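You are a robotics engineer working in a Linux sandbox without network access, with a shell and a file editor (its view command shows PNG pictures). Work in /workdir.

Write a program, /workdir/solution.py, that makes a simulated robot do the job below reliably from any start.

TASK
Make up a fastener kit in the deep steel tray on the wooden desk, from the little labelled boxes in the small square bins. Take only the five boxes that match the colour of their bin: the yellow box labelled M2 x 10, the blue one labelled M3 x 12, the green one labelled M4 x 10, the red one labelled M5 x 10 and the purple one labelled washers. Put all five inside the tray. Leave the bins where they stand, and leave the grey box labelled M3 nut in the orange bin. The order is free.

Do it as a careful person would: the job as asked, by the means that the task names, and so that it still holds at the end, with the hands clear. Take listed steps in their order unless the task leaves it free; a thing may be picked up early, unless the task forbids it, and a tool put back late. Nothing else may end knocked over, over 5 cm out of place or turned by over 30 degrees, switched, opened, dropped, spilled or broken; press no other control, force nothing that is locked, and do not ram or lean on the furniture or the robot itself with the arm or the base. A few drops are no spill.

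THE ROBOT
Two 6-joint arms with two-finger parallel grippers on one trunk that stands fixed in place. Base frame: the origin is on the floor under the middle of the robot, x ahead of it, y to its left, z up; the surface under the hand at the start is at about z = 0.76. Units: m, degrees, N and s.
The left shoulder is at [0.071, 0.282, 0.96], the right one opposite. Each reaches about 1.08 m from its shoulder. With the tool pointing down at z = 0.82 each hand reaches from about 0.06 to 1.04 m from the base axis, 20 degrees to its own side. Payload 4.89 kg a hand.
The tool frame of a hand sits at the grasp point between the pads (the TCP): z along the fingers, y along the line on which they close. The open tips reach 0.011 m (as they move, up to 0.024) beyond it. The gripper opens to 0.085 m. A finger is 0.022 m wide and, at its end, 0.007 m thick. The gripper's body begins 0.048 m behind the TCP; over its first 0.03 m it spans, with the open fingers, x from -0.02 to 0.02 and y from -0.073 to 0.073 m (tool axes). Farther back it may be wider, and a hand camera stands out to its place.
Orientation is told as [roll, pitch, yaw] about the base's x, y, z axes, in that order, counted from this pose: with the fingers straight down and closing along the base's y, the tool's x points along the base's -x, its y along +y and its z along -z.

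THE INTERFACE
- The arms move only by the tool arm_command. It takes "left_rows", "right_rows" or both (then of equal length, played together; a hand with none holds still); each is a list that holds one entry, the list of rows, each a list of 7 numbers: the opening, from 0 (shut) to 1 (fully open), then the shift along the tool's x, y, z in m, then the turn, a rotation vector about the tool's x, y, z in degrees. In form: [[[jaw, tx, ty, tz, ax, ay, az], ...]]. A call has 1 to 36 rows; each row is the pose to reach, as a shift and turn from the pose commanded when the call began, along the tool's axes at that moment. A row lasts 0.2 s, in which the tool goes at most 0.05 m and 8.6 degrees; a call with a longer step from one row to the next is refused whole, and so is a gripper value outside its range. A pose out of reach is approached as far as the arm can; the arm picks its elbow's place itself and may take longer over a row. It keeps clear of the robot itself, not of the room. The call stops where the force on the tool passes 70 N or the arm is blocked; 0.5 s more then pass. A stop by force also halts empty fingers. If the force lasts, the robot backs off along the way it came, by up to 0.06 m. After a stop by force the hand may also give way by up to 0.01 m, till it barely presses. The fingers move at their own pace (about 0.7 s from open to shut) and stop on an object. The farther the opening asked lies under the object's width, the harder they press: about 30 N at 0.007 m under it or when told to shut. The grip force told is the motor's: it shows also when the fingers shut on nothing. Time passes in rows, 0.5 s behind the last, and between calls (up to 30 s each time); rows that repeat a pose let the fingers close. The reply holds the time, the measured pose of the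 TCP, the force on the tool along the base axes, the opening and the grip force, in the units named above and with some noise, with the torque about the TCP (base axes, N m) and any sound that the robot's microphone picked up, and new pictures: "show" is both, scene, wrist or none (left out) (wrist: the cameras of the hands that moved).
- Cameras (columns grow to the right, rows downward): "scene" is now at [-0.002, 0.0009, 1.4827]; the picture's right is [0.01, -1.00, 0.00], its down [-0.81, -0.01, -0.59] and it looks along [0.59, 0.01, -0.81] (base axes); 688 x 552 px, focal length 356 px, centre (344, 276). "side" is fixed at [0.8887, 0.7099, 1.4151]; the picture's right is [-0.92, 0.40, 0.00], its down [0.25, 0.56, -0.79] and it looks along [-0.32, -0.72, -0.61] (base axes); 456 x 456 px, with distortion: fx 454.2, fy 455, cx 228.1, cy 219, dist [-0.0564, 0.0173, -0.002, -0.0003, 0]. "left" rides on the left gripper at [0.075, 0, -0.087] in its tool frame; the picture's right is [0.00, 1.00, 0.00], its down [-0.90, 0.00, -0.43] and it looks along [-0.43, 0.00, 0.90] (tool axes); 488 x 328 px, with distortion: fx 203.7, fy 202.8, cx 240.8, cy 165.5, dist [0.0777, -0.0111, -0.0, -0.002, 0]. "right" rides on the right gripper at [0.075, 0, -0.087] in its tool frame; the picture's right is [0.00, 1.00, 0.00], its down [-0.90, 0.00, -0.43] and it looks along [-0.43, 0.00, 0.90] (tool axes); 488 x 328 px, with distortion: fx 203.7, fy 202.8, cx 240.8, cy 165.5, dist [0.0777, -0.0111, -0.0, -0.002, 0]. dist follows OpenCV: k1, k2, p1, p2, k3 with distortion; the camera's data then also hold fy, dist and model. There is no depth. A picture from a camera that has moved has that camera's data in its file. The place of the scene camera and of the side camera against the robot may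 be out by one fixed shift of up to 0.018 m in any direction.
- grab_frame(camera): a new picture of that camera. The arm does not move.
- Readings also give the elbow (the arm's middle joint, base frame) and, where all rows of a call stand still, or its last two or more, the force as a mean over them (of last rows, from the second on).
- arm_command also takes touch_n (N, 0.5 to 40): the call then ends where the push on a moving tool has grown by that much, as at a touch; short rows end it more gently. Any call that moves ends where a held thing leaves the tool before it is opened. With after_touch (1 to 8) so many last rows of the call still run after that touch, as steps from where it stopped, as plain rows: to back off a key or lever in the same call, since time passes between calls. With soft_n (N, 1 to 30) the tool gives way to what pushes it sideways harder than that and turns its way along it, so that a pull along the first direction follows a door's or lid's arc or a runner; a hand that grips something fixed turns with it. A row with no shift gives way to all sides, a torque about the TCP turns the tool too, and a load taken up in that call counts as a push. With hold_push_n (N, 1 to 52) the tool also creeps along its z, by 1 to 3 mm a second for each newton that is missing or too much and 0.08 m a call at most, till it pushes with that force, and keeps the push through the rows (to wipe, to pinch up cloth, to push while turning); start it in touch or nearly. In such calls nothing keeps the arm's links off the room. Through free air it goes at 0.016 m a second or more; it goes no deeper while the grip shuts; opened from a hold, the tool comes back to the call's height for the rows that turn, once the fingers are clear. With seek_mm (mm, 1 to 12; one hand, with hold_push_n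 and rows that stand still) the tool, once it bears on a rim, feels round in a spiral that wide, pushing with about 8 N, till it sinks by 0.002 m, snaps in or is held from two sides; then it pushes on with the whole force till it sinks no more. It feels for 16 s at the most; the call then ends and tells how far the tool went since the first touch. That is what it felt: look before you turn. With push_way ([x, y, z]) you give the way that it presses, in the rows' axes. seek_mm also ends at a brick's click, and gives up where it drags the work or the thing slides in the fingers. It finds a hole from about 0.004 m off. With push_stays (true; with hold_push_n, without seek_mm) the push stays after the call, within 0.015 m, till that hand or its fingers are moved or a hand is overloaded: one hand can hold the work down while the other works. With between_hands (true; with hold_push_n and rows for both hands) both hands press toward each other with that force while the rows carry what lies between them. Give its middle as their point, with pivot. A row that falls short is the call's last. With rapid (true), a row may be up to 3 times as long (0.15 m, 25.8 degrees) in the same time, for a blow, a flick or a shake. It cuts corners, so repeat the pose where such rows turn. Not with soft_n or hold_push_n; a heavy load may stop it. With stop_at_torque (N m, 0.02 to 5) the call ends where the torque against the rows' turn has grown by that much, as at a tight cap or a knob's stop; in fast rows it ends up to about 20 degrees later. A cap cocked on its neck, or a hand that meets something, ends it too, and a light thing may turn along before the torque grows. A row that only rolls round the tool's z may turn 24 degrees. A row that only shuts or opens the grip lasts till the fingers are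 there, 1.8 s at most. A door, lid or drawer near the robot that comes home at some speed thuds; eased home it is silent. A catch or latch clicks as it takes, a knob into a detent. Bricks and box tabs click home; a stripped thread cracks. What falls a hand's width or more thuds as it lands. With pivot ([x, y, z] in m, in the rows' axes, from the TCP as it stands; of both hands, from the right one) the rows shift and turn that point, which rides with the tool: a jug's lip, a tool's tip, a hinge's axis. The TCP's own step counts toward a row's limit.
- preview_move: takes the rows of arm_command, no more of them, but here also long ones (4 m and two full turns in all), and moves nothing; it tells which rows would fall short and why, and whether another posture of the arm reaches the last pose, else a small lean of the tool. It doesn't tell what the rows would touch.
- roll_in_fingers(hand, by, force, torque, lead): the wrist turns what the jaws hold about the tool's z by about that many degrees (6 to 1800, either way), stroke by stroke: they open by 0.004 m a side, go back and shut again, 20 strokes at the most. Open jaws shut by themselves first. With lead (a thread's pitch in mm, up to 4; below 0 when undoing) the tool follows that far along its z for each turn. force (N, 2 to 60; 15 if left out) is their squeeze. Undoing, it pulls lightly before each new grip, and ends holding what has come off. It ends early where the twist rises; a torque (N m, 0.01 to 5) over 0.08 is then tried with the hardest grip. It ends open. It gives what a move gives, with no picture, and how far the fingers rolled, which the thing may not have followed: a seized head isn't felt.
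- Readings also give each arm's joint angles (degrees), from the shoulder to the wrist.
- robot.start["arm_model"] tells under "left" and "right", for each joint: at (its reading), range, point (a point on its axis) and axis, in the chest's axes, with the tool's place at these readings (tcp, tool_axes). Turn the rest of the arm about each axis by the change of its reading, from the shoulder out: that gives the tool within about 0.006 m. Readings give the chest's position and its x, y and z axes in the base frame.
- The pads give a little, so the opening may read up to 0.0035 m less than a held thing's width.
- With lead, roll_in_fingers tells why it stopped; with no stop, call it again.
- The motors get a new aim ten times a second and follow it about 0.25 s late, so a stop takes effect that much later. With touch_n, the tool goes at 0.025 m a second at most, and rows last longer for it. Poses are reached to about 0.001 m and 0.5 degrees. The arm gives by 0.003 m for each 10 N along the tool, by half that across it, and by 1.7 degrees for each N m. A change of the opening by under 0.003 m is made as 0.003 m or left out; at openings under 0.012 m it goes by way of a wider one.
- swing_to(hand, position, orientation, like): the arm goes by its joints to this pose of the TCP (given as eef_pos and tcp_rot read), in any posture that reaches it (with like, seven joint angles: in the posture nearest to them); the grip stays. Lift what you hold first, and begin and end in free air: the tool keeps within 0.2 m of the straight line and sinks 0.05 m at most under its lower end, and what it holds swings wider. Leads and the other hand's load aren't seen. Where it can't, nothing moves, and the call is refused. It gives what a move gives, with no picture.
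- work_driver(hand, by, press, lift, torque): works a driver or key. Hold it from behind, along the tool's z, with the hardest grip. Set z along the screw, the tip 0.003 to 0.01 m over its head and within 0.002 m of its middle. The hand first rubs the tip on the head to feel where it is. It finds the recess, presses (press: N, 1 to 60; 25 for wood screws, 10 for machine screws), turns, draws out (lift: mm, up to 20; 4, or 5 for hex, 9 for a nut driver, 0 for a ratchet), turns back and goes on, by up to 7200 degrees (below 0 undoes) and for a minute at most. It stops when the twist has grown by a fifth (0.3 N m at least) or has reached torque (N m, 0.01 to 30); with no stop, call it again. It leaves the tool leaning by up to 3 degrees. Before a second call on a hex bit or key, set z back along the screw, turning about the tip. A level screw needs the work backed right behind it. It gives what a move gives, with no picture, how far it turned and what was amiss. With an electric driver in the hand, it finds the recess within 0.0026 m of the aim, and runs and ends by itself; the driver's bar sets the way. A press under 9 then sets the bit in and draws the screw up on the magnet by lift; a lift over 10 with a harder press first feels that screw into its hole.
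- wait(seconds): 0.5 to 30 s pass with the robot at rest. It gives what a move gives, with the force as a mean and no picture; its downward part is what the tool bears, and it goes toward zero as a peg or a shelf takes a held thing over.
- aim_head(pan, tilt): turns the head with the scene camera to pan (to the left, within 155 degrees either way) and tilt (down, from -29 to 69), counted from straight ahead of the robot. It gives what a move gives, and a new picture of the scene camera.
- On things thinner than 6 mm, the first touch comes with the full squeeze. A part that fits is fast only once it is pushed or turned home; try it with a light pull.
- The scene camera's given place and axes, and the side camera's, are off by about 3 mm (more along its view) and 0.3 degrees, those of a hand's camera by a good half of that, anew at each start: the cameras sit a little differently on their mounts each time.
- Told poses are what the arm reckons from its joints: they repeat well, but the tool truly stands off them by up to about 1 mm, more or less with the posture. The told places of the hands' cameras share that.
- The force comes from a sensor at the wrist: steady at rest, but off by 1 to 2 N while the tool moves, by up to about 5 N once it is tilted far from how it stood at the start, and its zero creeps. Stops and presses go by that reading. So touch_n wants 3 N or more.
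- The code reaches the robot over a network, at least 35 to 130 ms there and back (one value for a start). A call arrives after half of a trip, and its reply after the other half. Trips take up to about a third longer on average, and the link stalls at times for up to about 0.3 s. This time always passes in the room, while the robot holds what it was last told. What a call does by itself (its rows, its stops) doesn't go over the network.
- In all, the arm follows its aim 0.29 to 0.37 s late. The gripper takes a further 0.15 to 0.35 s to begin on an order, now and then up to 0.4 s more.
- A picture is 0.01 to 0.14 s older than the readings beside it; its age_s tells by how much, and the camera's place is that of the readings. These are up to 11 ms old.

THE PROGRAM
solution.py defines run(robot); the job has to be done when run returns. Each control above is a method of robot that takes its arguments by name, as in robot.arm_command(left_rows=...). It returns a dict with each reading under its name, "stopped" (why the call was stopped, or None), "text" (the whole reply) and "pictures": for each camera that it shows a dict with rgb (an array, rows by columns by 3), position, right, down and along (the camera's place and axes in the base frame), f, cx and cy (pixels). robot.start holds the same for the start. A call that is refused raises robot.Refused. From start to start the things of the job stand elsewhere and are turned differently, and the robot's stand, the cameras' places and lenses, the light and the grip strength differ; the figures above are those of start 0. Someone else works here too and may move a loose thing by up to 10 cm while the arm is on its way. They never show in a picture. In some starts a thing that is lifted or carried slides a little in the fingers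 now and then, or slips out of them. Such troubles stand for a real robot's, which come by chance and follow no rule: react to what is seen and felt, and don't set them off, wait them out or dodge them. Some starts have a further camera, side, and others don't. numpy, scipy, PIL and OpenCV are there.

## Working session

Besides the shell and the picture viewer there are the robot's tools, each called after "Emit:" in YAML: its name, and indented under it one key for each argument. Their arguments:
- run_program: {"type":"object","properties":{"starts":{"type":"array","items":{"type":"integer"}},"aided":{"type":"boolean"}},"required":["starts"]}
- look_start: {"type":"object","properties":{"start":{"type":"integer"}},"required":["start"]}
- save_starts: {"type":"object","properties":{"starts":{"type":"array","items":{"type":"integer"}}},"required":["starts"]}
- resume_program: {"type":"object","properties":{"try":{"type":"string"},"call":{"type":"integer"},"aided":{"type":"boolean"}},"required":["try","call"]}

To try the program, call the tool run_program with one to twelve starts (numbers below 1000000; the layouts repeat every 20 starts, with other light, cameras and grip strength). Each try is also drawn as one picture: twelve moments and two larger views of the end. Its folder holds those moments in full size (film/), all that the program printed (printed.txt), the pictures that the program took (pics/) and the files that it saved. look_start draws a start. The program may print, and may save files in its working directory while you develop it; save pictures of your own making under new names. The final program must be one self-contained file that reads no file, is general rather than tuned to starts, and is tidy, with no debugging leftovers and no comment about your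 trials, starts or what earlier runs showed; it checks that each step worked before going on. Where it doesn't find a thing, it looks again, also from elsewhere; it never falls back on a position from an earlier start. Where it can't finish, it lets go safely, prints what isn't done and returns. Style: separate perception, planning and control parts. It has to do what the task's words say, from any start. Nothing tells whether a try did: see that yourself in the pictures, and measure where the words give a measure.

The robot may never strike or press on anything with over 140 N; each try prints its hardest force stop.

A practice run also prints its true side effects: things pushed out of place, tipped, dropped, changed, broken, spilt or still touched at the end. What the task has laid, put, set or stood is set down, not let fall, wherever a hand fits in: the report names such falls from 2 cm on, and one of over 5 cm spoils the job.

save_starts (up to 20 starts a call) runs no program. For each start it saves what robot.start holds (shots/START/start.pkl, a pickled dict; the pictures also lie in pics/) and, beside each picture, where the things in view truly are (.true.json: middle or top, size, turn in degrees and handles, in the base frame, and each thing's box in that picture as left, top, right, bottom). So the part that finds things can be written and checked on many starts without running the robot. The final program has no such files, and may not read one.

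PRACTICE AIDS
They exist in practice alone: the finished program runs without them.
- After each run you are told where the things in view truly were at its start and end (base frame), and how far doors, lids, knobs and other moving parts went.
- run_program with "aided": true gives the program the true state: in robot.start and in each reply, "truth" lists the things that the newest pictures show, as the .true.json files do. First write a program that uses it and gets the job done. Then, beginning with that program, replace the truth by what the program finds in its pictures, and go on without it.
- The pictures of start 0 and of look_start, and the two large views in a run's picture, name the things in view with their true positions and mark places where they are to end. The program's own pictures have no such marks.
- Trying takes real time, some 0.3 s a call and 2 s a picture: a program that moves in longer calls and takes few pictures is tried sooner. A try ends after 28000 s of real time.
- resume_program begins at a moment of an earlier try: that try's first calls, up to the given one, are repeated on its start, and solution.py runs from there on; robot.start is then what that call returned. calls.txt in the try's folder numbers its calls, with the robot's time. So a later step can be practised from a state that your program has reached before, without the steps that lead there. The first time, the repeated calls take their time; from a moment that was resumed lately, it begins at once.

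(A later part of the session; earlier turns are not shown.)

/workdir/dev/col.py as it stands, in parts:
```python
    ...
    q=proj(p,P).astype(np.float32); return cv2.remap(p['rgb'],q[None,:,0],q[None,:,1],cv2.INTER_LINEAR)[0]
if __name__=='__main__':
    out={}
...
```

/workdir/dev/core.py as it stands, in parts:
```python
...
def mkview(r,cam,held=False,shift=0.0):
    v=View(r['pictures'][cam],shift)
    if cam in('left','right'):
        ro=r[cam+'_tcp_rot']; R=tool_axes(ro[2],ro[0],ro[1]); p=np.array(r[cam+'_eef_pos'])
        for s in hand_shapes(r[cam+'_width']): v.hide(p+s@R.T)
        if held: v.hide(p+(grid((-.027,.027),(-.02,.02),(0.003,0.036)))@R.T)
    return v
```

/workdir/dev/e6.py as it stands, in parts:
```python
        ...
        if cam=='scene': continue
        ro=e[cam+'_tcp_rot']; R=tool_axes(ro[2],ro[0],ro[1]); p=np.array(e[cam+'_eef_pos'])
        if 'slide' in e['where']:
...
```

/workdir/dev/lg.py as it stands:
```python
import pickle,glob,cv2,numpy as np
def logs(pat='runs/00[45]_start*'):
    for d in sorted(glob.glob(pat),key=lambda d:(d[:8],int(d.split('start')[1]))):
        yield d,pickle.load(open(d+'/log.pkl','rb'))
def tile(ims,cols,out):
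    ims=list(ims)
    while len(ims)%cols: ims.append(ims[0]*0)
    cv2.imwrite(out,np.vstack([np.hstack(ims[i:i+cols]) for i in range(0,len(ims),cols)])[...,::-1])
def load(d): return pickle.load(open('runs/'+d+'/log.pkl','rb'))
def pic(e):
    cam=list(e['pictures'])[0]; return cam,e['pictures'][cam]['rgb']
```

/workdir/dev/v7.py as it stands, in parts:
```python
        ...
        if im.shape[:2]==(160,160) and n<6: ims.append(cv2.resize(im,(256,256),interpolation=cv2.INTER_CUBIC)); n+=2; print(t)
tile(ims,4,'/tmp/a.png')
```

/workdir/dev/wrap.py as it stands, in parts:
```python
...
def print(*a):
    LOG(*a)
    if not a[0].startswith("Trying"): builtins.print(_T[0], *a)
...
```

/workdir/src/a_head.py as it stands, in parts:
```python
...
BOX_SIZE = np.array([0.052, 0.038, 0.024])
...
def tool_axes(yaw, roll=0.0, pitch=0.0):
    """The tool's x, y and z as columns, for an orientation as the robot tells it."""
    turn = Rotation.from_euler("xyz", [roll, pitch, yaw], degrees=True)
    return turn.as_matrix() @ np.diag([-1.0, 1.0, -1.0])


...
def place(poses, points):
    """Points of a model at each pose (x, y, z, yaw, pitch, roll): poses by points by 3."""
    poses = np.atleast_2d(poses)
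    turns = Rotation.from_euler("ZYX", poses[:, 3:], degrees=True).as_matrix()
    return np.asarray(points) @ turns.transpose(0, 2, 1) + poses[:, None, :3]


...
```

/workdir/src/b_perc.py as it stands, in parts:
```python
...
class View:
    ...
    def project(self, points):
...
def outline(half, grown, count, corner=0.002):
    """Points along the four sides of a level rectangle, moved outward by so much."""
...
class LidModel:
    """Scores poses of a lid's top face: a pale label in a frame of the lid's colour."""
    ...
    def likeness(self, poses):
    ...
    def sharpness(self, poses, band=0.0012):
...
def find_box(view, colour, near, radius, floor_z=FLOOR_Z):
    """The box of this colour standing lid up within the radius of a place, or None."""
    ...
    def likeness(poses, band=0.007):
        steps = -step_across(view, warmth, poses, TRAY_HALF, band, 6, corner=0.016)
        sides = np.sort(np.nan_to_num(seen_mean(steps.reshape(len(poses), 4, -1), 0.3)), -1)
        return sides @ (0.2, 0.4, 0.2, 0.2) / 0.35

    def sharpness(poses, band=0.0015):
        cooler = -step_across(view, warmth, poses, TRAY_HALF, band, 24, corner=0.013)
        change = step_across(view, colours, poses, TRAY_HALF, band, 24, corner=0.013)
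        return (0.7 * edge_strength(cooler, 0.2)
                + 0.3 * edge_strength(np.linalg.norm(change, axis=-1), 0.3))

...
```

Emit:
run_program:
  starts: [40,41,42,43,44,45,46,47,48,49,50,52]
  aided: true

```text
start 40: the program ran to its end; ended at 196 s after 145 calls; force stops 0; side effects: screws was dropped, not set down; screws was dropped, not set down; screws was dropped, not set down; screw box was let fall 8 cm into its place; screw box was let fall 7 cm into its place; washer box was let fall 11 cm into its place; picture: runs/011_start40/film.png
truly, at the start (base frame, m): screw box middle [0.68, 0.24, 0.776], turned -90.0 degrees; ultrasonic tank middle [0.687, 0.081, 0.795], turned 89.0 degrees; screw box middle [0.82, 0.24, 0.776], turned -90.0 degrees; screw box middle [0.68, -0.14, 0.776], turned -90.0 degrees; screw box middle [0.68, -0.28, 0.776], turned -90.0 degrees; washer box middle [0.8, -0.21, 0.776], turned -90.0 degrees; nut box middle [0.67, 0.38, 0.776], turned -90.0 degrees; printed bin middle [0.68, 0.24, 0.78], turned -90.0 degrees; printed bin middle [0.68, -0.28, 0.78], turned -90.0 degrees; printed bin middle [0.68, -0.14, 0.78], turned -90.0 degrees; printed bin middle [0.67, 0.38, 0.78], turned -90.0 degrees; printed bin middle [0.82, 0.24, 0.78], turned -90.0 degrees; printed bin middle [0.8, -0.21, 0.78], turned -90.0 degrees
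truly, at the end (base frame, m): screw box middle [0.714, 0.139, 0.776], turned 179.0 degrees; ultrasonic tank middle [0.687, 0.081, 0.795], turned 89.0 degrees; screw box middle [0.82, 0.24, 0.776], turned -90.0 degrees; screw box middle [0.685, -0.118, 0.776], turned 90.0 degrees; screw box middle [0.652, -0.124, 0.797], turned -87.0 degrees; washer box middle [0.656, 0.012, 0.783], turned 179.0 degrees; nut box middle [0.67, 0.38, 0.776], turned -90.0 degrees; printed bin middle [0.672, -0.131, 0.78], turned -87.0 degrees; printed bin middle [0.68, 0.24, 0.78], turned -90.0 degrees; printed bin middle [0.8, -0.21, 0.78], turned -90.0 degrees; printed bin middle [0.67, 0.38, 0.78], turned -90.0 degrees; printed bin middle [0.82, 0.24, 0.78], turned -90.0 degrees; printed bin middle [0.68, -0.28, 0.78], turned -90.0 degrees; iron cord middle [0.954, 0.127, 0.795]; soldering station heat dial middle [0.956, -0.116, 0.788], turned to 0.0 degrees (shut 0.0, open 180.0); soldering station power switch middle [0.96, -0.154, 0.819], turned to -12.0 degrees (shut -12.0, open 12.0)
truly, parts that move: soldering station heat dial turns from 0 (shut) to 180 (open) degrees: 0 at the start, 0 to 0 on the way, 0 at the end; soldering station power switch turns from -12 (shut) to 12 (open) degrees: -12 at the start, -12 to -12 on the way, -12 at the end; cordless drill trigger slides from 0 (shut) to 8 (open) mm: -0 at the start, -0 to -0 on the way, -0 at the end
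127.4 green 0.0 [0.678, -0.118, 0.776] 91.0 180
160.8 red 0.44 [0.652, -0.124, 0.797] -87.0 13
195.6 purple 0.75 [0.656, 0.012, 0.783] 179.0 87

start 41: the program ran to its end; ended at 252 s after 184 calls; force stops 0; side effects: screws was dropped, not set down; screws was dropped, not set down; screws was dropped, not set down; screws was dropped, not set down; screw box was let fall 11 cm into its place; screw box was let fall 11 cm into its place; picture: runs/011_start41/film.png
truly, at the start (base frame, m): screw box middle [0.68, 0.29, 0.776], turned -90.0 degrees; ultrasonic tank middle [0.778, 0.076, 0.795], turned -79.0 degrees; screw box middle [0.82, 0.29, 0.776], turned -90.0 degrees; screw box middle [0.68, -0.09, 0.776], turned -90.0 degrees; screw box middle [0.68, -0.23, 0.776], turned -90.0 degrees; washer box middle [0.8, -0.16, 0.776], turned -90.0 degrees; nut box middle [0.67, 0.43, 0.776], turned -90.0 degrees; printed bin middle [0.68, 0.29, 0.78], turned -90.0 degrees; printed bin middle [0.68, -0.23, 0.78], turned -90.0 degrees; printed bin middle [0.67, 0.43, 0.78], turned -90.0 degrees; printed bin middle [0.82, 0.29, 0.78], turned -90.0 degrees; printed bin middle [0.68, -0.09, 0.78], turned -90.0 degrees; gooseneck holder middle [0.843, 0.439, 0.801], turned -90.0 degrees; printed bin middle [0.8, -0.16, 0.78], turned -90.0 degrees; soldering iron middle [0.941, 0.513, 0.869], turned -6.0 degrees; needle-nose pliers middle [0.806, 0.548, 0.765], turned -140.0 degrees
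truly, at the end (base frame, m): screw box middle [0.78, 0.113, 0.776], turned 118.0 degrees; ultrasonic tank middle [0.778, 0.075, 0.795], turned -79.0 degrees; screw box middle [0.82, 0.29, 0.776], turned -90.0 degrees; screw box middle [0.79, 0.045, 0.776], turned 64.0 degrees; screw box middle [0.68, -0.213, 0.776], turned 104.0 degrees; washer box middle [0.79, -0.169, 0.783], turned 31.0 degrees; nut box middle [0.67, 0.43, 0.776], turned -90.0 degrees; printed bin middle [0.797, -0.164, 0.78], turned -92.0 degrees; solder reel middle [0.912, -0.16, 0.796], turned -90.0 degrees; printed bin middle [0.678, -0.221, 0.78], turned -92.0 degrees; printed bin middle [0.68, -0.09, 0.78], turned -90.0 degrees; soldering station power switch middle [0.96, -0.104, 0.819], turned to -12.0 degrees (shut -12.0, open 12.0); driver board middle [0.905, -0.26, 0.764], turned -82.0 degrees; soldering station heat dial middle [0.956, -0.066, 0.788], turned to 0.0 degrees (shut 0.0, open 180.0); plywood tag middle [0.995, -0.27, 0.762], turned -96.0 degrees; lithium cell middle [0.898, -0.381, 0.769], turned -85.0 degrees
truly, parts that move: soldering station heat dial turns from 0 (shut) to 180 (open) degrees: 0 at the start, 0 to 0 on the way, 0 at the end; soldering station power switch turns from -12 (shut) to 12 (open) degrees: -12 at the start, -12 to -12 on the way, -12 at the end
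140.3 yellow 0.95 [0.78, 0.113, 0.776] 118.0 180
186.5 red 0.0 [0.68, -0.213, 0.776] 104.0 180
220.7 green 0.93 [0.79, 0.045, 0.776] 64.0 180
251.7 purple 0.13 [0.79, -0.169, 0.783] 31.0 87

start 42: the program ran to its end; ended at 193 s after 144 calls; force stops 0; side effects: screws was dropped, not set down; screws was dropped, not set down; screws was dropped, not set down; screw box was let fall 10 cm into its place; screw box was let fall 10 cm into its place; screw box was let fall 5 cm into its place; picture: runs/011_start42/film.png
truly, at the start (base frame, m): screw box middle [0.68, 0.29, 0.776], turned -90.0 degrees; ultrasonic tank middle [0.719, 0.078, 0.795], turned 177.0 degrees; screw box middle [0.82, 0.29, 0.776], turned -90.0 degrees; screw box middle [0.68, -0.09, 0.776], turned -90.0 degrees; screw box middle [0.68, -0.23, 0.776], turned -90.0 degrees; washer box middle [0.8, -0.16, 0.776], turned -90.0 degrees; nut box middle [0.67, 0.43, 0.776], turned -90.0 degrees; printed bin middle [0.68, 0.29, 0.78], turned -90.0 degrees; printed bin middle [0.67, 0.43, 0.78], turned -90.0 degrees; printed bin middle [0.82, 0.29, 0.78], turned -90.0 degrees; gooseneck holder middle [0.843, 0.439, 0.801], turned -90.0 degrees; soldering iron middle [0.941, 0.513, 0.869], turned -6.0 degrees; printed bin middle [0.68, -0.23, 0.78], turned -90.0 degrees; printed bin middle [0.68, -0.09, 0.78], turned -90.0 degrees; needle-nose pliers middle [0.806, 0.548, 0.765], turned -140.0 degrees; usb stick middle [0.884, 0.499, 0.764], turned 110.0 degrees
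truly, at the end (base frame, m): screw box middle [0.66, 0.108, 0.785], turned -93.0 degrees; ultrasonic tank middle [0.718, 0.078, 0.795], turned 177.0 degrees; screw box middle [0.808, 0.286, 0.776], turned -90.0 degrees; screw box middle [0.776, 0.048, 0.776], turned -93.0 degrees; screw box middle [0.712, 0.02, 0.842], turned -91.0 degrees; washer box middle [0.704, 0.074, 0.776], turned 0.0 degrees; nut box middle [0.67, 0.43, 0.776], turned -90.0 degrees; printed bin middle [0.82, 0.29, 0.78], turned -90.0 degrees; printed bin middle [0.68, 0.29, 0.78], turned -90.0 degrees; iron cord middle [0.954, 0.178, 0.795]; gooseneck holder middle [0.843, 0.439, 0.801], turned -90.0 degrees; parts bag middle [0.985, 0.34, 0.77], turned -75.0 degrees; printed bin middle [0.67, 0.43, 0.78], turned -90.0 degrees; soldering iron middle [0.941, 0.513, 0.869], turned -6.0 degrees; usb stick middle [0.884, 0.499, 0.764], turned 110.0 degrees; small measuring cup middle [0.975, 0.465, 0.785], turned -90.0 degrees
truly, parts that move: soldering station power switch turns from -12 (shut) to 12 (open) degrees: -12 at the start, -12 to -12 on the way, -12 at the end; soldering station heat dial turns from 0 (shut) to 180 (open) degrees: 0 at the start, 0 to 0 on the way, 0 at the end; cordless drill trigger slides from 0 (shut) to 8 (open) mm: -0 at the start, -0 to -0 on the way, -0 at the end
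116.9 red 0.87 [0.713, 0.02, 0.842] -91.0 0
161.8 yellow 0.93 [0.66, 0.108, 0.785] -93.0 47
192.7 blue 0.0 [0.808, 0.286, 0.776] -90.0 0

start 43: the program ran to its end; ended at 324 s after 212 calls; force stops 0; side effects: screws was dropped, not set down; screws was dropped, not set down; screw box was let fall 9 cm into its place; screw box was let fall 10 cm into its place; picture: runs/011_start43/film.png
truly, at the start (base frame, m): screw box middle [0.73, 0.24, 0.776], turned -90.0 degrees; ultrasonic tank middle [0.726, 0.087, 0.795], turned 16.0 degrees; screw box middle [0.87, 0.24, 0.776], turned -90.0 degrees; screw box middle [0.73, -0.14, 0.776], turned -90.0 degrees; screw box middle [0.73, -0.28, 0.776], turned -90.0 degrees; washer box middle [0.85, -0.21, 0.776], turned -90.0 degrees; nut box middle [0.72, 0.38, 0.776], turned -90.0 degrees; printed bin middle [0.73, -0.28, 0.78], turned -90.0 degrees; printed bin middle [0.73, -0.14, 0.78], turned -90.0 degrees; printed bin middle [0.73, 0.24, 0.78], turned -90.0 degrees; printed bin middle [0.85, -0.21, 0.78], turned -90.0 degrees; printed bin middle [0.72, 0.38, 0.78], turned -90.0 degrees
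truly, at the end (base frame, m): screw box middle [0.73, 0.24, 0.776], turned -90.0 degrees; ultrasonic tank middle [0.726, 0.087, 0.795], turned 16.0 degrees; screw box middle [0.87, 0.24, 0.776], turned -90.0 degrees; screw box middle [0.73, -0.121, 0.776], turned 100.0 degrees; screw box middle [0.723, -0.29, 0.776], turned -94.0 degrees; washer box middle [0.789, 0.076, 0.776], turned -74.0 degrees; nut box middle [0.72, 0.38, 0.776], turned -90.0 degrees; printed bin middle [0.73, 0.24, 0.78], turned -90.0 degrees; printed bin middle [0.72, 0.38, 0.78], turned -90.0 degrees; printed bin middle [0.87, 0.24, 0.78], turned -90.0 degrees; gooseneck holder middle [0.893, 0.389, 0.801], turned -90.0 degrees; iron cord middle [1.005, 0.128, 0.795]; usb stick middle [0.934, 0.449, 0.764], turned 110.0 degrees; needle-nose pliers middle [0.856, 0.498, 0.765], turned -140.0 degrees; soldering iron middle [0.991, 0.463, 0.869], turned -4.0 degrees; parts bag middle [1.035, 0.29, 0.77], turned -75.0 degrees
truly, parts that move: soldering station power switch turns from -12 (shut) to 12 (open) degrees: -12 at the start, -12 to -12 on the way, -12 at the end; soldering station heat dial turns from 0 (shut) to 180 (open) degrees: 0 at the start, 0 to 0 on the way, 0 at the end; test cradle clamp turns from 0 (shut) to 105 (open) degrees: 105 at the start, 105 to 105 on the way, 105 at the end
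93.5 green 0.0 [0.73, -0.121, 0.776] 100.0 180
125.9 red 0.0 [0.723, -0.29, 0.776] -94.0 0

start 44: the program ran to its end; ended at 228 s after 153 calls; force stops 0; side effects: screws was dropped, not set down; screws was dropped, not set down; screw box was let fall 12 cm into its place; screw box was let fall 6 cm into its place; picture: runs/011_start44/film.png
truly, at the start (base frame, m): screw box middle [0.73, 0.29, 0.776], turned -90.0 degrees; ultrasonic tank middle [0.738, 0.147, 0.795], turned 175.0 degrees; screw box middle [0.87, 0.29, 0.776], turned -90.0 degrees; screw box middle [0.73, -0.09, 0.776], turned -90.0 degrees; screw box middle [0.73, -0.23, 0.776], turned -90.0 degrees; washer box middle [0.85, -0.16, 0.776], turned -90.0 degrees; nut box middle [0.72, 0.43, 0.776], turned -90.0 degrees; printed bin middle [0.73, -0.23, 0.78], turned -90.0 degrees; printed bin middle [0.73, 0.29, 0.78], turned -90.0 degrees; printed bin middle [0.73, -0.09, 0.78], turned -90.0 degrees; printed bin middle [0.72, 0.43, 0.78], turned -90.0 degrees; printed bin middle [0.85, -0.16, 0.78], turned -90.0 degrees; printed bin middle [0.87, 0.29, 0.78], turned -90.0 degrees; gooseneck holder middle [0.893, 0.439, 0.801], turned -90.0 degrees; solder reel middle [0.962, -0.16, 0.796], turned -90.0 degrees; driver board middle [0.955, -0.26, 0.764], turned -82.0 degrees
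truly, at the end (base frame, m): screw box middle [0.8, 0.17, 0.776], turned -95.0 degrees; ultrasonic tank middle [0.738, 0.147, 0.795], turned 175.0 degrees; screw box middle [0.87, 0.29, 0.776], turned -90.0 degrees; screw box middle [0.741, 0.17, 0.776], turned -94.0 degrees; screw box middle [0.724, -0.229, 0.776], turned -141.0 degrees; washer box middle [0.847, -0.169, 0.776], turned -89.0 degrees; nut box middle [0.72, 0.43, 0.776], turned -90.0 degrees; printed bin middle [0.73, 0.29, 0.78], turned -90.0 degrees; printed bin middle [0.87, 0.29, 0.78], turned -90.0 degrees; iron cord middle [1.004, 0.177, 0.795]; printed bin middle [0.73, -0.09, 0.78], turned -90.0 degrees; printed bin middle [0.72, 0.43, 0.78], turned -90.0 degrees; gooseneck holder middle [0.893, 0.439, 0.801], turned -90.0 degrees; parts bag middle [1.035, 0.34, 0.77], turned -75.0 degrees; printed bin middle [0.85, -0.162, 0.78], turned -90.0 degrees; soldering station heat dial middle [1.006, -0.066, 0.788], turned to 0.0 degrees (shut 0.0, open 180.0)
truly, parts that move: drill chuck turns from 0 (shut) to 360 (open) degrees: -0 at the start, -0 to -0 on the way, -0 at the end; soldering station heat dial turns from 0 (shut) to 180 (open) degrees: 0 at the start, 0 to 0 on the way, 0 at the end; soldering station power switch turns from -12 (shut) to 12 (open) degrees: -12 at the start, -12 to -12 on the way, -12 at the end
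228.3 green 0.96 [0.741, 0.17, 0.776] -94.0 0

start 45: the program ran to its end; ended at 178 s after 134 calls; force stops 0; side effects: screws was dropped, not set down; screws was dropped, not set down; screws was dropped, not set down; screws was dropped, not set down; screw box was let fall 11 cm into its place; screw box was let fall 11 cm into its place; picture: runs/011_start45/film.png
truly, at the start (base frame, m): screw box middle [0.68, 0.24, 0.776], turned -90.0 degrees; ultrasonic tank middle [0.749, 0.018, 0.795], turned 72.0 degrees; screw box middle [0.82, 0.24, 0.776], turned -90.0 degrees; screw box middle [0.68, -0.14, 0.776], turned -90.0 degrees; screw box middle [0.68, -0.28, 0.776], turned -90.0 degrees; washer box middle [0.8, -0.21, 0.776], turned -90.0 degrees; nut box middle [0.67, 0.38, 0.776], turned -90.0 degrees; printed bin middle [0.68, 0.24, 0.78], turned -90.0 degrees; printed bin middle [0.67, 0.38, 0.78], turned -90.0 degrees; printed bin middle [0.68, -0.14, 0.78], turned -90.0 degrees; printed bin middle [0.68, -0.28, 0.78], turned -90.0 degrees; printed bin middle [0.82, 0.24, 0.78], turned -90.0 degrees; printed bin middle [0.8, -0.21, 0.78], turned -90.0 degrees; gooseneck holder middle [0.843, 0.389, 0.801], turned -90.0 degrees
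truly, at the end (base frame, m): screw box middle [0.663, 0.18, 0.779], turned -173.0 degrees; ultrasonic tank middle [0.749, 0.017, 0.795], turned 72.0 degrees; screw box middle [0.82, 0.24, 0.776], turned -90.0 degrees; screw box middle [0.733, 0.036, 0.776], turned -55.0 degrees; screw box middle [0.754, -0.033, 0.783], turned -32.0 degrees; washer box middle [0.803, -0.195, 0.776], turned 164.0 degrees; nut box middle [0.67, 0.38, 0.776], turned -90.0 degrees; printed bin middle [0.68, -0.14, 0.78], turned -90.0 degrees; printed bin middle [0.802, -0.209, 0.78], turned -90.0 degrees; soldering station heat dial middle [0.956, -0.116, 0.788], turned to 0.0 degrees (shut 0.0, open 180.0); soldering station power switch middle [0.96, -0.154, 0.819], turned to -12.0 degrees (shut -12.0, open 12.0); solder reel middle [0.912, -0.21, 0.796], turned -90.0 degrees; iron cord middle [0.954, 0.127, 0.795]; printed bin middle [0.68, -0.28, 0.78], turned -90.0 degrees; soldering station middle [1.023, -0.11, 0.805], turned -90.0 degrees; printed bin middle [0.67, 0.38, 0.78], turned -90.0 degrees
truly, parts that move: soldering station heat dial turns from 0 (shut) to 180 (open) degrees: 0 at the start, 0 to 0 on the way, 0 at the end; soldering station power switch turns from -12 (shut) to 12 (open) degrees: -12 at the start, -12 to -12 on the way, -12 at the end
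62.0 yellow 0.39 [0.663, 0.18, 0.779] -173.0 87
108.9 purple 0.0 [0.803, -0.195, 0.776] 164.0 180
143.3 green 1.02 [0.733, 0.037, 0.776] -55.0 180
178.3 red 0.95 [0.754, -0.033, 0.783] -32.0 87

start 46: the program ran to its end; ended at 304 s after 205 calls; force stops 0; side effects: screws was dropped, not set down; screw box was let fall 8 cm into its place; picture: runs/011_start46/film.png
truly, at the start (base frame, m): screw box middle [0.68, 0.29, 0.776], turned -90.0 degrees; ultrasonic tank middle [0.743, 0.103, 0.795], turned -24.0 degrees; screw box middle [0.82, 0.29, 0.776], turned -90.0 degrees; screw box middle [0.68, -0.09, 0.776], turned -90.0 degrees; screw box middle [0.68, -0.23, 0.776], turned -90.0 degrees; washer box middle [0.8, -0.16, 0.776], turned -90.0 degrees; nut box middle [0.67, 0.43, 0.776], turned -90.0 degrees; printed bin middle [0.68, -0.23, 0.78], turned -90.0 degrees; printed bin middle [0.68, -0.09, 0.78], turned -90.0 degrees; printed bin middle [0.8, -0.16, 0.78], turned -90.0 degrees; printed bin middle [0.68, 0.29, 0.78], turned -90.0 degrees; printed bin middle [0.67, 0.43, 0.78], turned -90.0 degrees
truly, at the end (base frame, m): screw box middle [0.68, 0.29, 0.776], turned -90.0 degrees; ultrasonic tank middle [0.743, 0.103, 0.795], turned -24.0 degrees; screw box middle [0.82, 0.29, 0.776], turned -90.0 degrees; screw box middle [0.716, 0.117, 0.776], turned -117.0 degrees; screw box middle [0.627, -0.152, 0.772], turned -165.0 degrees; washer box middle [0.777, 0.051, 0.776], turned -24.0 degrees; nut box middle [0.67, 0.43, 0.776], turned -90.0 degrees; printed bin middle [0.68, 0.29, 0.78], turned -90.0 degrees; printed bin middle [0.82, 0.29, 0.78], turned -90.0 degrees; printed bin middle [0.67, 0.43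, 0.78], turned -90.0 degrees; gooseneck holder middle [0.843, 0.439, 0.801], turned -90.0 degrees; iron cord middle [0.956, 0.178, 0.795]; usb stick middle [0.884, 0.499, 0.764], turned 110.0 degrees; needle-nose pliers middle [0.806, 0.548, 0.765], turned -140.0 degrees; soldering iron middle [0.941, 0.513, 0.869], turned -3.0 degrees; parts bag middle [0.985, 0.34, 0.77], turned -75.0 degrees
truly, parts that move: soldering station power switch turns from -12 (shut) to 12 (open) degrees: -12 at the start, -12 to -12 on the way, -12 at the end; soldering station heat dial turns from 0 (shut) to 180 (open) degrees: 0 at the start, 0 to 0 on the way, 0 at the end
117.7 red 0.13 [0.627, -0.152, 0.772] -165.0 0

start 47: the program ran to its end; ended at 184 s after 135 calls; force stops 0; side effects: screws was dropped, not set down; screws was dropped, not set down; screws was dropped, not set down; screws was dropped, not set down; screw box was let fall 12 cm into its place; screw box was let fall 10 cm into its place; picture: runs/011_start47/film.png
truly, at the start (base frame, m): screw box middle [0.68, 0.29, 0.776], turned -90.0 degrees; ultrasonic tank middle [0.767, 0.123, 0.795], turned 80.0 degrees; screw box middle [0.82, 0.29, 0.776], turned -90.0 degrees; screw box middle [0.68, -0.09, 0.776], turned -90.0 degrees; screw box middle [0.68, -0.23, 0.776], turned -90.0 degrees; washer box middle [0.8, -0.16, 0.776], turned -90.0 degrees; nut box middle [0.67, 0.43, 0.776], turned -90.0 degrees; printed bin middle [0.68, 0.29, 0.78], turned -90.0 degrees; printed bin middle [0.67, 0.43, 0.78], turned -90.0 degrees; printed bin middle [0.68, -0.09, 0.78], turned -90.0 degrees; printed bin middle [0.68, -0.23, 0.78], turned -90.0 degrees; printed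 bin middle [0.8, -0.16, 0.78], turned -90.0 degrees; printed bin middle [0.82, 0.29, 0.78], turned -90.0 degrees; gooseneck holder middle [0.843, 0.439, 0.801], turned -90.0 degrees; needle-nose pliers middle [0.806, 0.548, 0.765], turned -140.0 degrees
truly, at the end (base frame, m): screw box middle [0.735, 0.091, 0.776], turned 80.0 degrees; ultrasonic tank middle [0.771, 0.124, 0.795], turned 82.0 degrees; screw box middle [0.82, 0.29, 0.776], turned -90.0 degrees; screw box middle [0.769, 0.099, 0.79], turned -12.0 degrees; screw box middle [0.798, 0.174, 0.783], turned 0.0 degrees; washer box middle [0.799, -0.149, 0.776], turned -85.0 degrees; nut box middle [0.67, 0.43, 0.776], turned -90.0 degrees; printed bin middle [0.8, -0.158, 0.78], turned -90.0 degrees; solder reel middle [0.912, -0.16, 0.796], turned -90.0 degrees; printed bin middle [0.68, -0.09, 0.78], turned -90.0 degrees; soldering station power switch middle [0.96, -0.104, 0.819], turned to -12.0 degrees (shut -12.0, open 12.0); printed bin middle [0.68, -0.23, 0.78], turned -90.0 degrees; driver board middle [0.905, -0.26, 0.764], turned -82.0 degrees; soldering station heat dial middle [0.956, -0.066, 0.788], turned to 0.0 degrees (shut 0.0, open 180.0); soldering station middle [1.023, -0.06, 0.805], turned -90.0 degrees; plywood tag middle [0.995, -0.27, 0.762], turned -96.0 degrees
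truly, parts that move: soldering station heat dial turns from 0 (shut) to 180 (open) degrees: 0 at the start, 0 to 0 on the way, 0 at the end; soldering station power switch turns from -12 (shut) to 12 (open) degrees: -12 at the start, -12 to -12 on the way, -12 at the end
52.2 yellow 1.06 [0.735, 0.09, 0.776] 73.0 180
114.4 red 0.96 [0.796, 0.174, 0.783] -1.0 87
150.0 green 0.86 [0.769, 0.099, 0.79] -12.0 87
183.3 purple 0.08 [0.799, -0.149, 0.776] -85.0 0

start 48: the program ran to its end; ended at 289 s after 204 calls; force stops 0; side effects: screws was dropped, not set down; screws was dropped, not set down; screws was dropped, not set down; screws was dropped, not set down; screw box was let fall 10 cm into its place; screw box was let fall 11 cm into its place; picture: runs/011_start48/film.png
truly, at the start (base frame, m): screw box middle [0.68, 0.19, 0.776], turned -90.0 degrees; ultrasonic tank middle [0.787, 0.035, 0.795], turned -175.0 degrees; screw box middle [0.82, 0.19, 0.776], turned -90.0 degrees; screw box middle [0.68, -0.19, 0.776], turned -90.0 degrees; screw box middle [0.68, -0.33, 0.776], turned -90.0 degrees; washer box middle [0.8, -0.26, 0.776], turned -90.0 degrees; nut box middle [0.67, 0.33, 0.776], turned -90.0 degrees; printed bin middle [0.68, 0.19, 0.78], turned -90.0 degrees; printed bin middle [0.67, 0.33, 0.78], turned -90.0 degrees; printed bin middle [0.68, -0.19, 0.78], turned -90.0 degrees; printed bin middle [0.68, -0.33, 0.78], turned -90.0 degrees; printed bin middle [0.82, 0.19, 0.78], turned -90.0 degrees
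truly, at the end (base frame, m): screw box middle [0.837, 0.06, 0.79], turned 175.0 degrees; ultrasonic tank middle [0.786, 0.037, 0.795], turned -174.0 degrees; screw box middle [0.82, 0.19, 0.776], turned -90.0 degrees; screw box middle [0.855, -0.097, 0.779], turned 119.0 degrees; screw box middle [0.678, -0.329, 0.776], turned -91.0 degrees; washer box middle [0.749, 0.062, 0.783], turned -92.0 degrees; nut box middle [0.67, 0.33, 0.776], turned -90.0 degrees; iron cord middle [0.956, 0.078, 0.795]; printed bin middle [0.82, 0.19, 0.78], turned -90.0 degrees; printed bin middle [0.68, 0.19, 0.78], turned -90.0 degrees; parts bag middle [0.985, 0.24, 0.77], turned -75.0 degrees; soldering station middle [1.023, -0.16, 0.805], turned -90.0 degrees; printed bin middle [0.679, -0.329, 0.78], turned -90.0 degrees; printed bin middle [0.68, -0.19, 0.78], turned -90.0 degrees; gooseneck holder middle [0.843, 0.339, 0.801], turned -90.0 degrees; cordless drill middle [1.09, 0.284, 0.885], turned 180.0 degrees
truly, parts that move: soldering station power switch turns from -12 (shut) to 12 (open) degrees: -12 at the start, -12 to -12 on the way, -12 at the end; soldering station heat dial turns from 0 (shut) to 180 (open) degrees: 0 at the start, 0 to 0 on the way, 0 at the end; drill chuck turns from 0 (shut) to 360 (open) degrees: -0 at the start, -0 to -0 on the way, -0 at the end
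48.5 purple 0.87 [0.752, 0.062, 0.783] -91.0 87
82.5 green 0.67 [0.855, -0.097, 0.779] 119.0 87
114.6 red 0.02 [0.678, -0.329, 0.776] -91.0 0
289.2 yellow 0.95 [0.837, 0.06, 0.79] 175.0 87

start 49: the program ran to its end; ended at 200 s after 138 calls; force stops 0; side effects: screws was dropped, not set down; screws was dropped, not set down; screw box was let fall 9 cm into its place; screw box was let fall 6 cm into its place; picture: runs/011_start49/film.png
truly, at the start (base frame, m): screw box middle [0.68, 0.19, 0.776], turned -90.0 degrees; ultrasonic tank middle [0.77, -0.003, 0.795], turned 121.0 degrees; screw box middle [0.82, 0.19, 0.776], turned -90.0 degrees; screw box middle [0.68, -0.19, 0.776], turned -90.0 degrees; screw box middle [0.68, -0.33, 0.776], turned -90.0 degrees; washer box middle [0.8, -0.26, 0.776], turned -90.0 degrees; nut box middle [0.67, 0.33, 0.776], turned -90.0 degrees; printed bin middle [0.68, -0.19, 0.78], turned -90.0 degrees; printed bin middle [0.68, 0.19, 0.78], turned -90.0 degrees; printed bin middle [0.67, 0.33, 0.78], turned -90.0 degrees; printed bin middle [0.68, -0.33, 0.78], turned -90.0 degrees; printed bin middle [0.82, 0.19, 0.78], turned -90.0 degrees; gooseneck holder middle [0.843, 0.339, 0.801], turned -90.0 degrees; printed bin middle [0.8, -0.26, 0.78], turned -90.0 degrees; soldering iron middle [0.941, 0.413, 0.869], turned -6.0 degrees; needle-nose pliers middle [0.806, 0.448, 0.765], turned -140.0 degrees
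truly, at the end (base frame, m): screw box middle [0.68, 0.19, 0.776], turned -90.0 degrees; ultrasonic tank middle [0.77, -0.003, 0.795], turned 121.0 degrees; screw box middle [0.82, 0.19, 0.776], turned -90.0 degrees; screw box middle [0.653, -0.196, 0.783], turned -101.0 degrees; screw box middle [0.696, -0.326, 0.776], turned -105.0 degrees; washer box middle [0.823, -0.041, 0.776], turned 31.0 degrees; nut box middle [0.67, 0.33, 0.776], turned -90.0 degrees; test cradle clamp middle [0.95, -0.593, 0.847], turned to 105.0 degrees (shut 0.0, open 105.0); lithium cell middle [0.898, -0.481, 0.769], turned -85.0 degrees; lithium cell middle [0.96, -0.491, 0.769], turned -85.0 degrees; flux brush middle [0.865, -0.56, 0.769], turned -90.0 degrees; driver board middle [0.905, -0.36, 0.764], turned -82.0 degrees; plywood tag middle [0.995, -0.37, 0.762], turned -96.0 degrees; black test lead middle [1.011, -0.599, 0.775]; cell charger test button middle [1.09, -0.525, 0.797], slid to -0.0 (shut 0.0, open 0.003); black banana plug middle [0.993, -0.64, 0.793], turned -90.0 degrees
truly, parts that move: soldering station power switch turns from -12 (shut) to 12 (open) degrees: -12 at the start, -12 to -12 on the way, -12 at the end; soldering station heat dial turns from 0 (shut) to 180 (open) degrees: 0 at the start, 0 to 0 on the way, 0 at the end; test cradle clamp turns from 0 (shut) to 105 (open) degrees: 105 at the start, 105 to 105 on the way, 105 at the end; cell charger test button slides from 0 (shut) to 3 (open) mm: -0 at the start, -0 to -0 on the way, -0 at the end
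99.3 green 0.0 [0.653, -0.196, 0.783] -101.0 87

start 50: the program ran to its end; ended at 261 s after 184 calls; force stops 0; side effects: screws was dropped, not set down; screws was dropped, not set down; screws was dropped, not set down; screws was dropped, not set down; screw box was let fall 9 cm into its place; screw box was let fall 10 cm into its place; picture: runs/011_start50/film.png
truly, at the start (base frame, m): screw box middle [0.68, 0.24, 0.776], turned -90.0 degrees; ultrasonic tank middle [0.697, 0.063, 0.795], turned -53.0 degrees; screw box middle [0.82, 0.24, 0.776], turned -90.0 degrees; screw box middle [0.68, -0.14, 0.776], turned -90.0 degrees; screw box middle [0.68, -0.28, 0.776], turned -90.0 degrees; washer box middle [0.8, -0.21, 0.776], turned -90.0 degrees; nut box middle [0.67, 0.38, 0.776], turned -90.0 degrees; printed bin middle [0.68, 0.24, 0.78], turned -90.0 degrees; printed bin middle [0.67, 0.38, 0.78], turned -90.0 degrees; printed bin middle [0.68, -0.14, 0.78], turned -90.0 degrees; printed bin middle [0.68, -0.28, 0.78], turned -90.0 degrees; printed bin middle [0.82, 0.24, 0.78], turned -90.0 degrees
truly, at the end (base frame, m): screw box middle [0.69, 0.211, 0.776], turned -170.0 degrees; ultrasonic tank middle [0.697, 0.063, 0.795], turned -53.0 degrees; screw box middle [0.82, 0.24, 0.776], turned -90.0 degrees; screw box middle [0.675, -0.125, 0.776], turned 115.0 degrees; screw box middle [0.681, -0.281, 0.776], turned -105.0 degrees; washer box middle [0.752, -0.098, 0.772], turned -23.0 degrees; nut box middle [0.67, 0.38, 0.776], turned -90.0 degrees; printed bin middle [0.687, 0.216, 0.78], turned -89.0 degrees; printed bin middle [0.82, 0.24, 0.78], turned -90.0 degrees; printed bin middle [0.67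, 0.38, 0.78], turned -90.0 degrees; gooseneck holder middle [0.843, 0.389, 0.801], turned -90.0 degrees; iron cord middle [0.957, 0.128, 0.795]; printed bin middle [0.68, -0.281, 0.78], turned -90.0 degrees; parts bag middle [0.985, 0.29, 0.77], turned -75.0 degrees; soldering iron middle [0.941, 0.463, 0.869], turned 0.0 degrees; needle-nose pliers middle [0.806, 0.498, 0.765], turned -140.0 degrees
truly, parts that move: soldering station power switch turns from -12 (shut) to 12 (open) degrees: -12 at the start, -12 to -12 on the way, -12 at the end; soldering station heat dial turns from 0 (shut) to 180 (open) degrees: 0 at the start, 0 to 0 on the way, 0 at the end; drill chuck turns from 0 (shut) to 360 (open) degrees: -0 at the start, -0 to -0 on the way, -0 at the end
51.1 green 0.0 [0.675, -0.125, 0.776] 115.0 180
83.8 red 0.0 [0.681, -0.281, 0.776] -105.0 0
118.9 purple 0.42 [0.752, -0.098, 0.772] -23.0 0
260.6 yellow 0.17 [0.69, 0.211, 0.776] -170.0 180

start 52: the program ran to its end; ended at 259 s after 185 calls; force stops 0; side effects: screws was dropped, not set down; screws was dropped, not set down; screws was dropped, not set down; screws was dropped, not set down; screw box was let fall 9 cm into its place; screw box was let fall 12 cm into its place; picture: runs/011_start52/film.png
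truly, at the start (base frame, m): screw box middle [0.68, 0.19, 0.776], turned -90.0 degrees; ultrasonic tank middle [0.741, 0.024, 0.795], turned 132.0 degrees; screw box middle [0.82, 0.19, 0.776], turned -90.0 degrees; screw box middle [0.68, -0.19, 0.776], turned -90.0 degrees; screw box middle [0.68, -0.33, 0.776], turned -90.0 degrees; washer box middle [0.8, -0.26, 0.776], turned -90.0 degrees; nut box middle [0.67, 0.33, 0.776], turned -90.0 degrees; printed bin middle [0.68, 0.19, 0.78], turned -90.0 degrees; printed bin middle [0.68, -0.33, 0.78], turned -90.0 degrees; printed bin middle [0.68, -0.19, 0.78], turned -90.0 degrees; printed bin middle [0.67, 0.33, 0.78], turned -90.0 degrees; printed bin middle [0.8, -0.26, 0.78], turned -90.0 degrees; printed bin middle [0.82, 0.19, 0.78], turned -90.0 degrees
truly, at the end (base frame, m): screw box middle [0.748, 0.076, 0.79], turned -138.0 degrees; ultrasonic tank middle [0.742, 0.023, 0.795], turned 132.0 degrees; screw box middle [0.82, 0.19, 0.776], turned -90.0 degrees; screw box middle [0.776, -0.004, 0.776], turned 27.0 degrees; screw box middle [0.755, 0.004, 0.8], turned 36.0 degrees; washer box middle [0.819, -0.267, 0.783], turned -102.0 degrees; nut box middle [0.67, 0.33, 0.776], turned -90.0 degrees; printed bin middle [0.68, 0.19, 0.78], turned -90.0 degrees; printed bin middle [0.82, 0.19, 0.78], turned -90.0 degrees; iron cord middle [0.956, 0.078, 0.795]; printed bin middle [0.67, 0.33, 0.78], turned -90.0 degrees; printed bin middle [0.68, -0.19, 0.78], turned -90.0 degrees; printed bin middle [0.68, -0.33, 0.78], turned -90.0 degrees; parts bag middle [0.985, 0.24, 0.77], turned -75.0 degrees; gooseneck holder middle [0.843, 0.339, 0.801], turned -90.0 degrees; soldering station heat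 dial middle [0.956, -0.166, 0.788], turned to 0.0 degrees (shut 0.0, open 180.0)
truly, parts that move: soldering station power switch turns from -12 (shut) to 12 (open) degrees: -12 at the start, -12 to -12 on the way, -12 at the end; soldering station heat dial turns from 0 (shut) to 180 (open) degrees: 0 at the start, 0 to 0 on the way, 0 at the end; drill chuck turns from 0 (shut) to 360 (open) degrees: -0 at the start, -0 to -0 on the way, -0 at the end
50.9 green 0.98 [0.776, -0.004, 0.776] 27.0 180
88.9 red 0.96 [0.754, 0.005, 0.8] 39.0 0
120.1 purple 0.0 [0.819, -0.267, 0.783] -102.0 87
259.2 yellow 0.8 [0.748, 0.076, 0.79] -138.0 87
```

```bash
cd /workdir; grep -H -E "NOTE|STOPPED" runs/011_start*/detail.txt | sed 's/runs.011_//; s/.detail.txt//' | cut -c1-150; cat > dev/dr.py <<'E'
import sys; sys.path.insert(0,'dev')
from lg import *; from core import *
def drops():
    for d in sorted(glob.glob('runs/011_start*')):
        L=pickle.load(open(d+'/log.pkl','rb'))
        for D in pickle.load(open(d+'/drops.pkl','rb')):
            es=L[D['first']:D['first']+7]
            D['name']=d[-2:]+D['colour'][0]
            D['es']=es
            yield D
def vw(e):
    cam=list(e['pictures'])[0]; ro=e[cam+'_tcp_rot']
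    return mkview(e,cam,False,tool_axes(ro[2],ro[0],ro[1])@e['shift'][cam])
def crop(v,p,h=50,size=160):
    p=v.project(np.array(p)).astype(int); im=(v.rgb*255).astype(np.uint8)
    im=cv2.copyMakeBorder(im,300,300,300,300,0)[p[1]+300-h:p[1]+300+h,p[0]+300-h:p[0]+300+h]
    return cv2.resize(im,(size,size),interpolation=cv2.INTER_CUBIC)
if __name__=='__main__':
    ims=[]
    for D in drops():
        im=crop(vw(D['es'][2]),D['truth']['centre']); cv2.putText(im,D['name']+' %d'%D['truth']['tilt'],(2,14),0,.5,(255,0,255),2); ims.append(im)
    print(len(ims)); tile(ims,8,'/tmp/a.png')
E
python dev/dr.py
```

```text
start40:79.0 NOTE blue the blue box has moved
start41:96.6 NOTE blue the blue box could not be measured
start42:48.3 NOTE green the fingertips did not meet the green box
start43:225.4 NOTE blue the blue box could not be measured
start43:324.2 NOTE yellow the yellow box could not be measured
start44:103.3 NOTE blue the blue box could not be measured
start44:184.2 STOPPED stopped in row 3 (right hand): the held thing left the tool; the commanded pose is now the measured one
start44:185.4 NOTE red the box slipped out of the fingers
start44:195.9 STOPPED stopped in row 3 (right hand): the held thing left the tool; the commanded pose is now the measured one
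start44:197.0 NOTE purple the box slipped out of the fingers
start45:28.9 NOTE blue the blue box has moved
start46:48.2 NOTE green the green box has moved
start46:211.2 NOTE blue the blue box could not be measured
start46:303.5 NOTE yellow the yellow box could not be measured
start47:62.5 NOTE blue the blue box has moved
start48:212.8 NOTE blue the blue box could not be measured
start49:71.4 STOPPED stopped in row 3 (right hand): the held thing left the tool; the commanded pose is now the measured one
start49:72.5 NOTE red the box slipped out of the fingers
start49:193.4 NOTE blue the blue box could not be measured
start49:200.4 NOTE yellow the yellow box is not where it was
start50:217.4 NOTE blue the blue box could not be measured
start52:216.6 NOTE blue the blue box could not be measured
35
```

View /tmp/a.png

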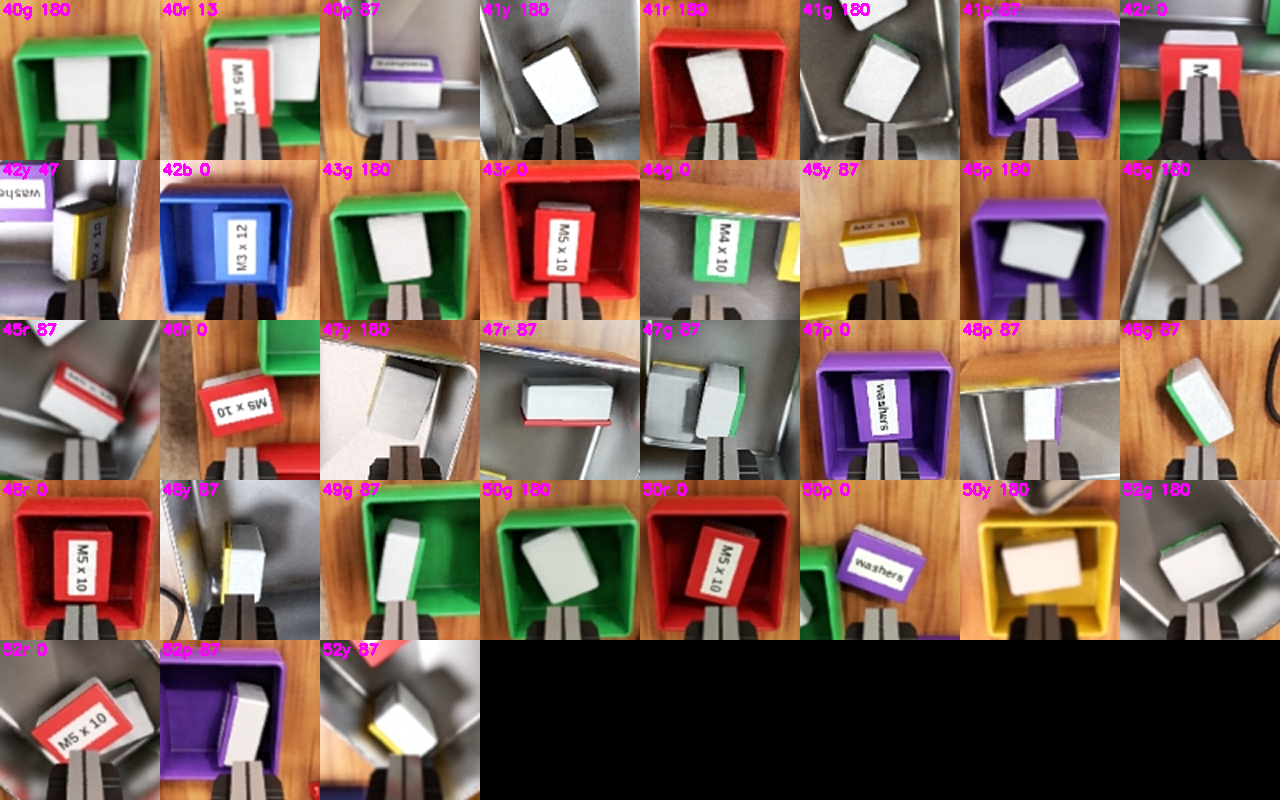

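```bash
cd /workdir && cat > dev/v8.py <<'E'
import sys; sys.path.insert(0,'dev')
from dr import *
ims=[]
for d in ['011_start41','011_start43','011_start45','011_start52']:
  L=load(d); n=0
  for i,e in enumerate(L):
    cam,im=pic(e)
    if cam!='left' or e['where'][-2] not in('hover_over','pick_up','calibrate'): continue
    t=[t for t in e['truth'] if t['name']=='screw box' and t['centre'][0]>.81 and t['centre'][1]>.18]
    if not t: continue
    t=t[0]
    if np.linalg.norm(np.array(t['centre'][:2])-e['left_eef_pos'][:2])>.04 or n>3: continue
    v=vw(e); b=find_box(v,'blue',np.array(t['centre'][:2]),.12); n+=1
    lid=LidModel(v,'blue'); p=np.r_[t['centre'],t['yaw'],0,0]; p[2]+=.012
    print(d[-2:],i,e['where'][-2],np.round(e['left_eef_pos'],3),round(e['left_tcp_rot'][2]),None if b is None else (((b.centre-t['centre'])*1e3).round(1),round(b.yaw),round(b.score,2),round(b.sharp,2)),'true',lid.sharpness(p[None]).round(2),lid.likeness(p[None]).round(2))
    v2=vw(e)
    if b is not None:
        q=v.project(place(np.r_[b.xy,b.top,b.yaw,0,0],outline(BOX_SIZE[:2]/2,0,5))[0]).round().astype(int)
        for x,y in q: v2.rgb[y,x]=(1,0,0)
    ims.append(crop(v2,t['centre'],55,256))
tile(ims,4,'/tmp/a.png')
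E
python dev/v8.py
```

```text
41 1 hover_over [0.818 0.296 0.96 ] 19 (array([-0.9, 10.9,  0. ]), 15, 0.36, 0.3) true [0.58] [0.24]
41 2 calibrate [0.819 0.301 0.9  ] -90 (array([-1.1,  0.6,  0. ]), 90, 0.92, 0.53) true [0.79] [0.53]
41 5 calibrate [0.819 0.301 0.9  ] 90 (array([ 1. , -0.4,  0. ]), 90, 0.92, 0.48) true [0.85] [0.48]
41 6 hover_over [0.82  0.3   0.879] 15 (array([  0.4, -12.6,   0. ]), -18, 0.32, 0.25) true [0.58] [0.23]
43 35 hover_over [0.872 0.259 0.959] -36 (array([ 1.4, -0.9,  0. ]), 90, 0.71, 0.31) true [0.5] [0.3]
43 36 calibrate [0.872 0.24  0.9  ] -90 (array([ 0.6, -2.4,  0. ]), -90, 0.91, 0.51) true [0.48] [0.36]
43 39 calibrate [0.871 0.239 0.9  ] 90 (array([-0.8,  0.5,  0. ]), -90, 0.9, 0.45) true [0.82] [0.44]
43 40 hover_over [0.872 0.238 0.88 ] 90 (array([-1. ,  0.8,  0. ]), -90, 0.93, 0.49) true [0.83] [0.47]
45 1 hover_over [0.812 0.222 0.96 ] 10 (array([ -2.2, -14.1,   0. ]), -12, 0.35, 0.25) true [0.37] [0.22]
45 2 calibrate [0.818 0.226 0.9  ] -90 (array([-0.1,  1.9,  0. ]), -90, 0.86, 0.53) true [0.62] [0.48]
45 5 calibrate [0.818 0.226 0.9  ] 90 (array([-0.4, -1.9,  0. ]), -90, 0.93, 0.52) true [0.63] [0.49]
45 6 hover_over [0.818 0.226 0.88 ] -12 (array([ 0.9, 12.1,  0. ]), 18, 0.33, 0.26) true [0.64] [0.23]
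52 38 hover_over [0.839 0.172 0.96 ] 28 (array([-1.5,  0.5,  0. ]), -90, 0.69, 0.3) true [0.59] [0.3]
52 39 calibrate [0.818 0.177 0.9  ] -90 (array([0.5, 0.1, 0. ]), -90, 0.82, 0.51) true [0.81] [0.51]
52 42 calibrate [0.818 0.177 0.901] 90 (array([-1.2, -0.1,  0. ]), 90, 0.84, 0.48) true [0.76] [0.47]
52 43 hover_over [0.818 0.177 0.88 ] -13 (array([  0. , -13.9,   0. ]), -4, 0.42, 0.23) true [0.56] [0.17]
```

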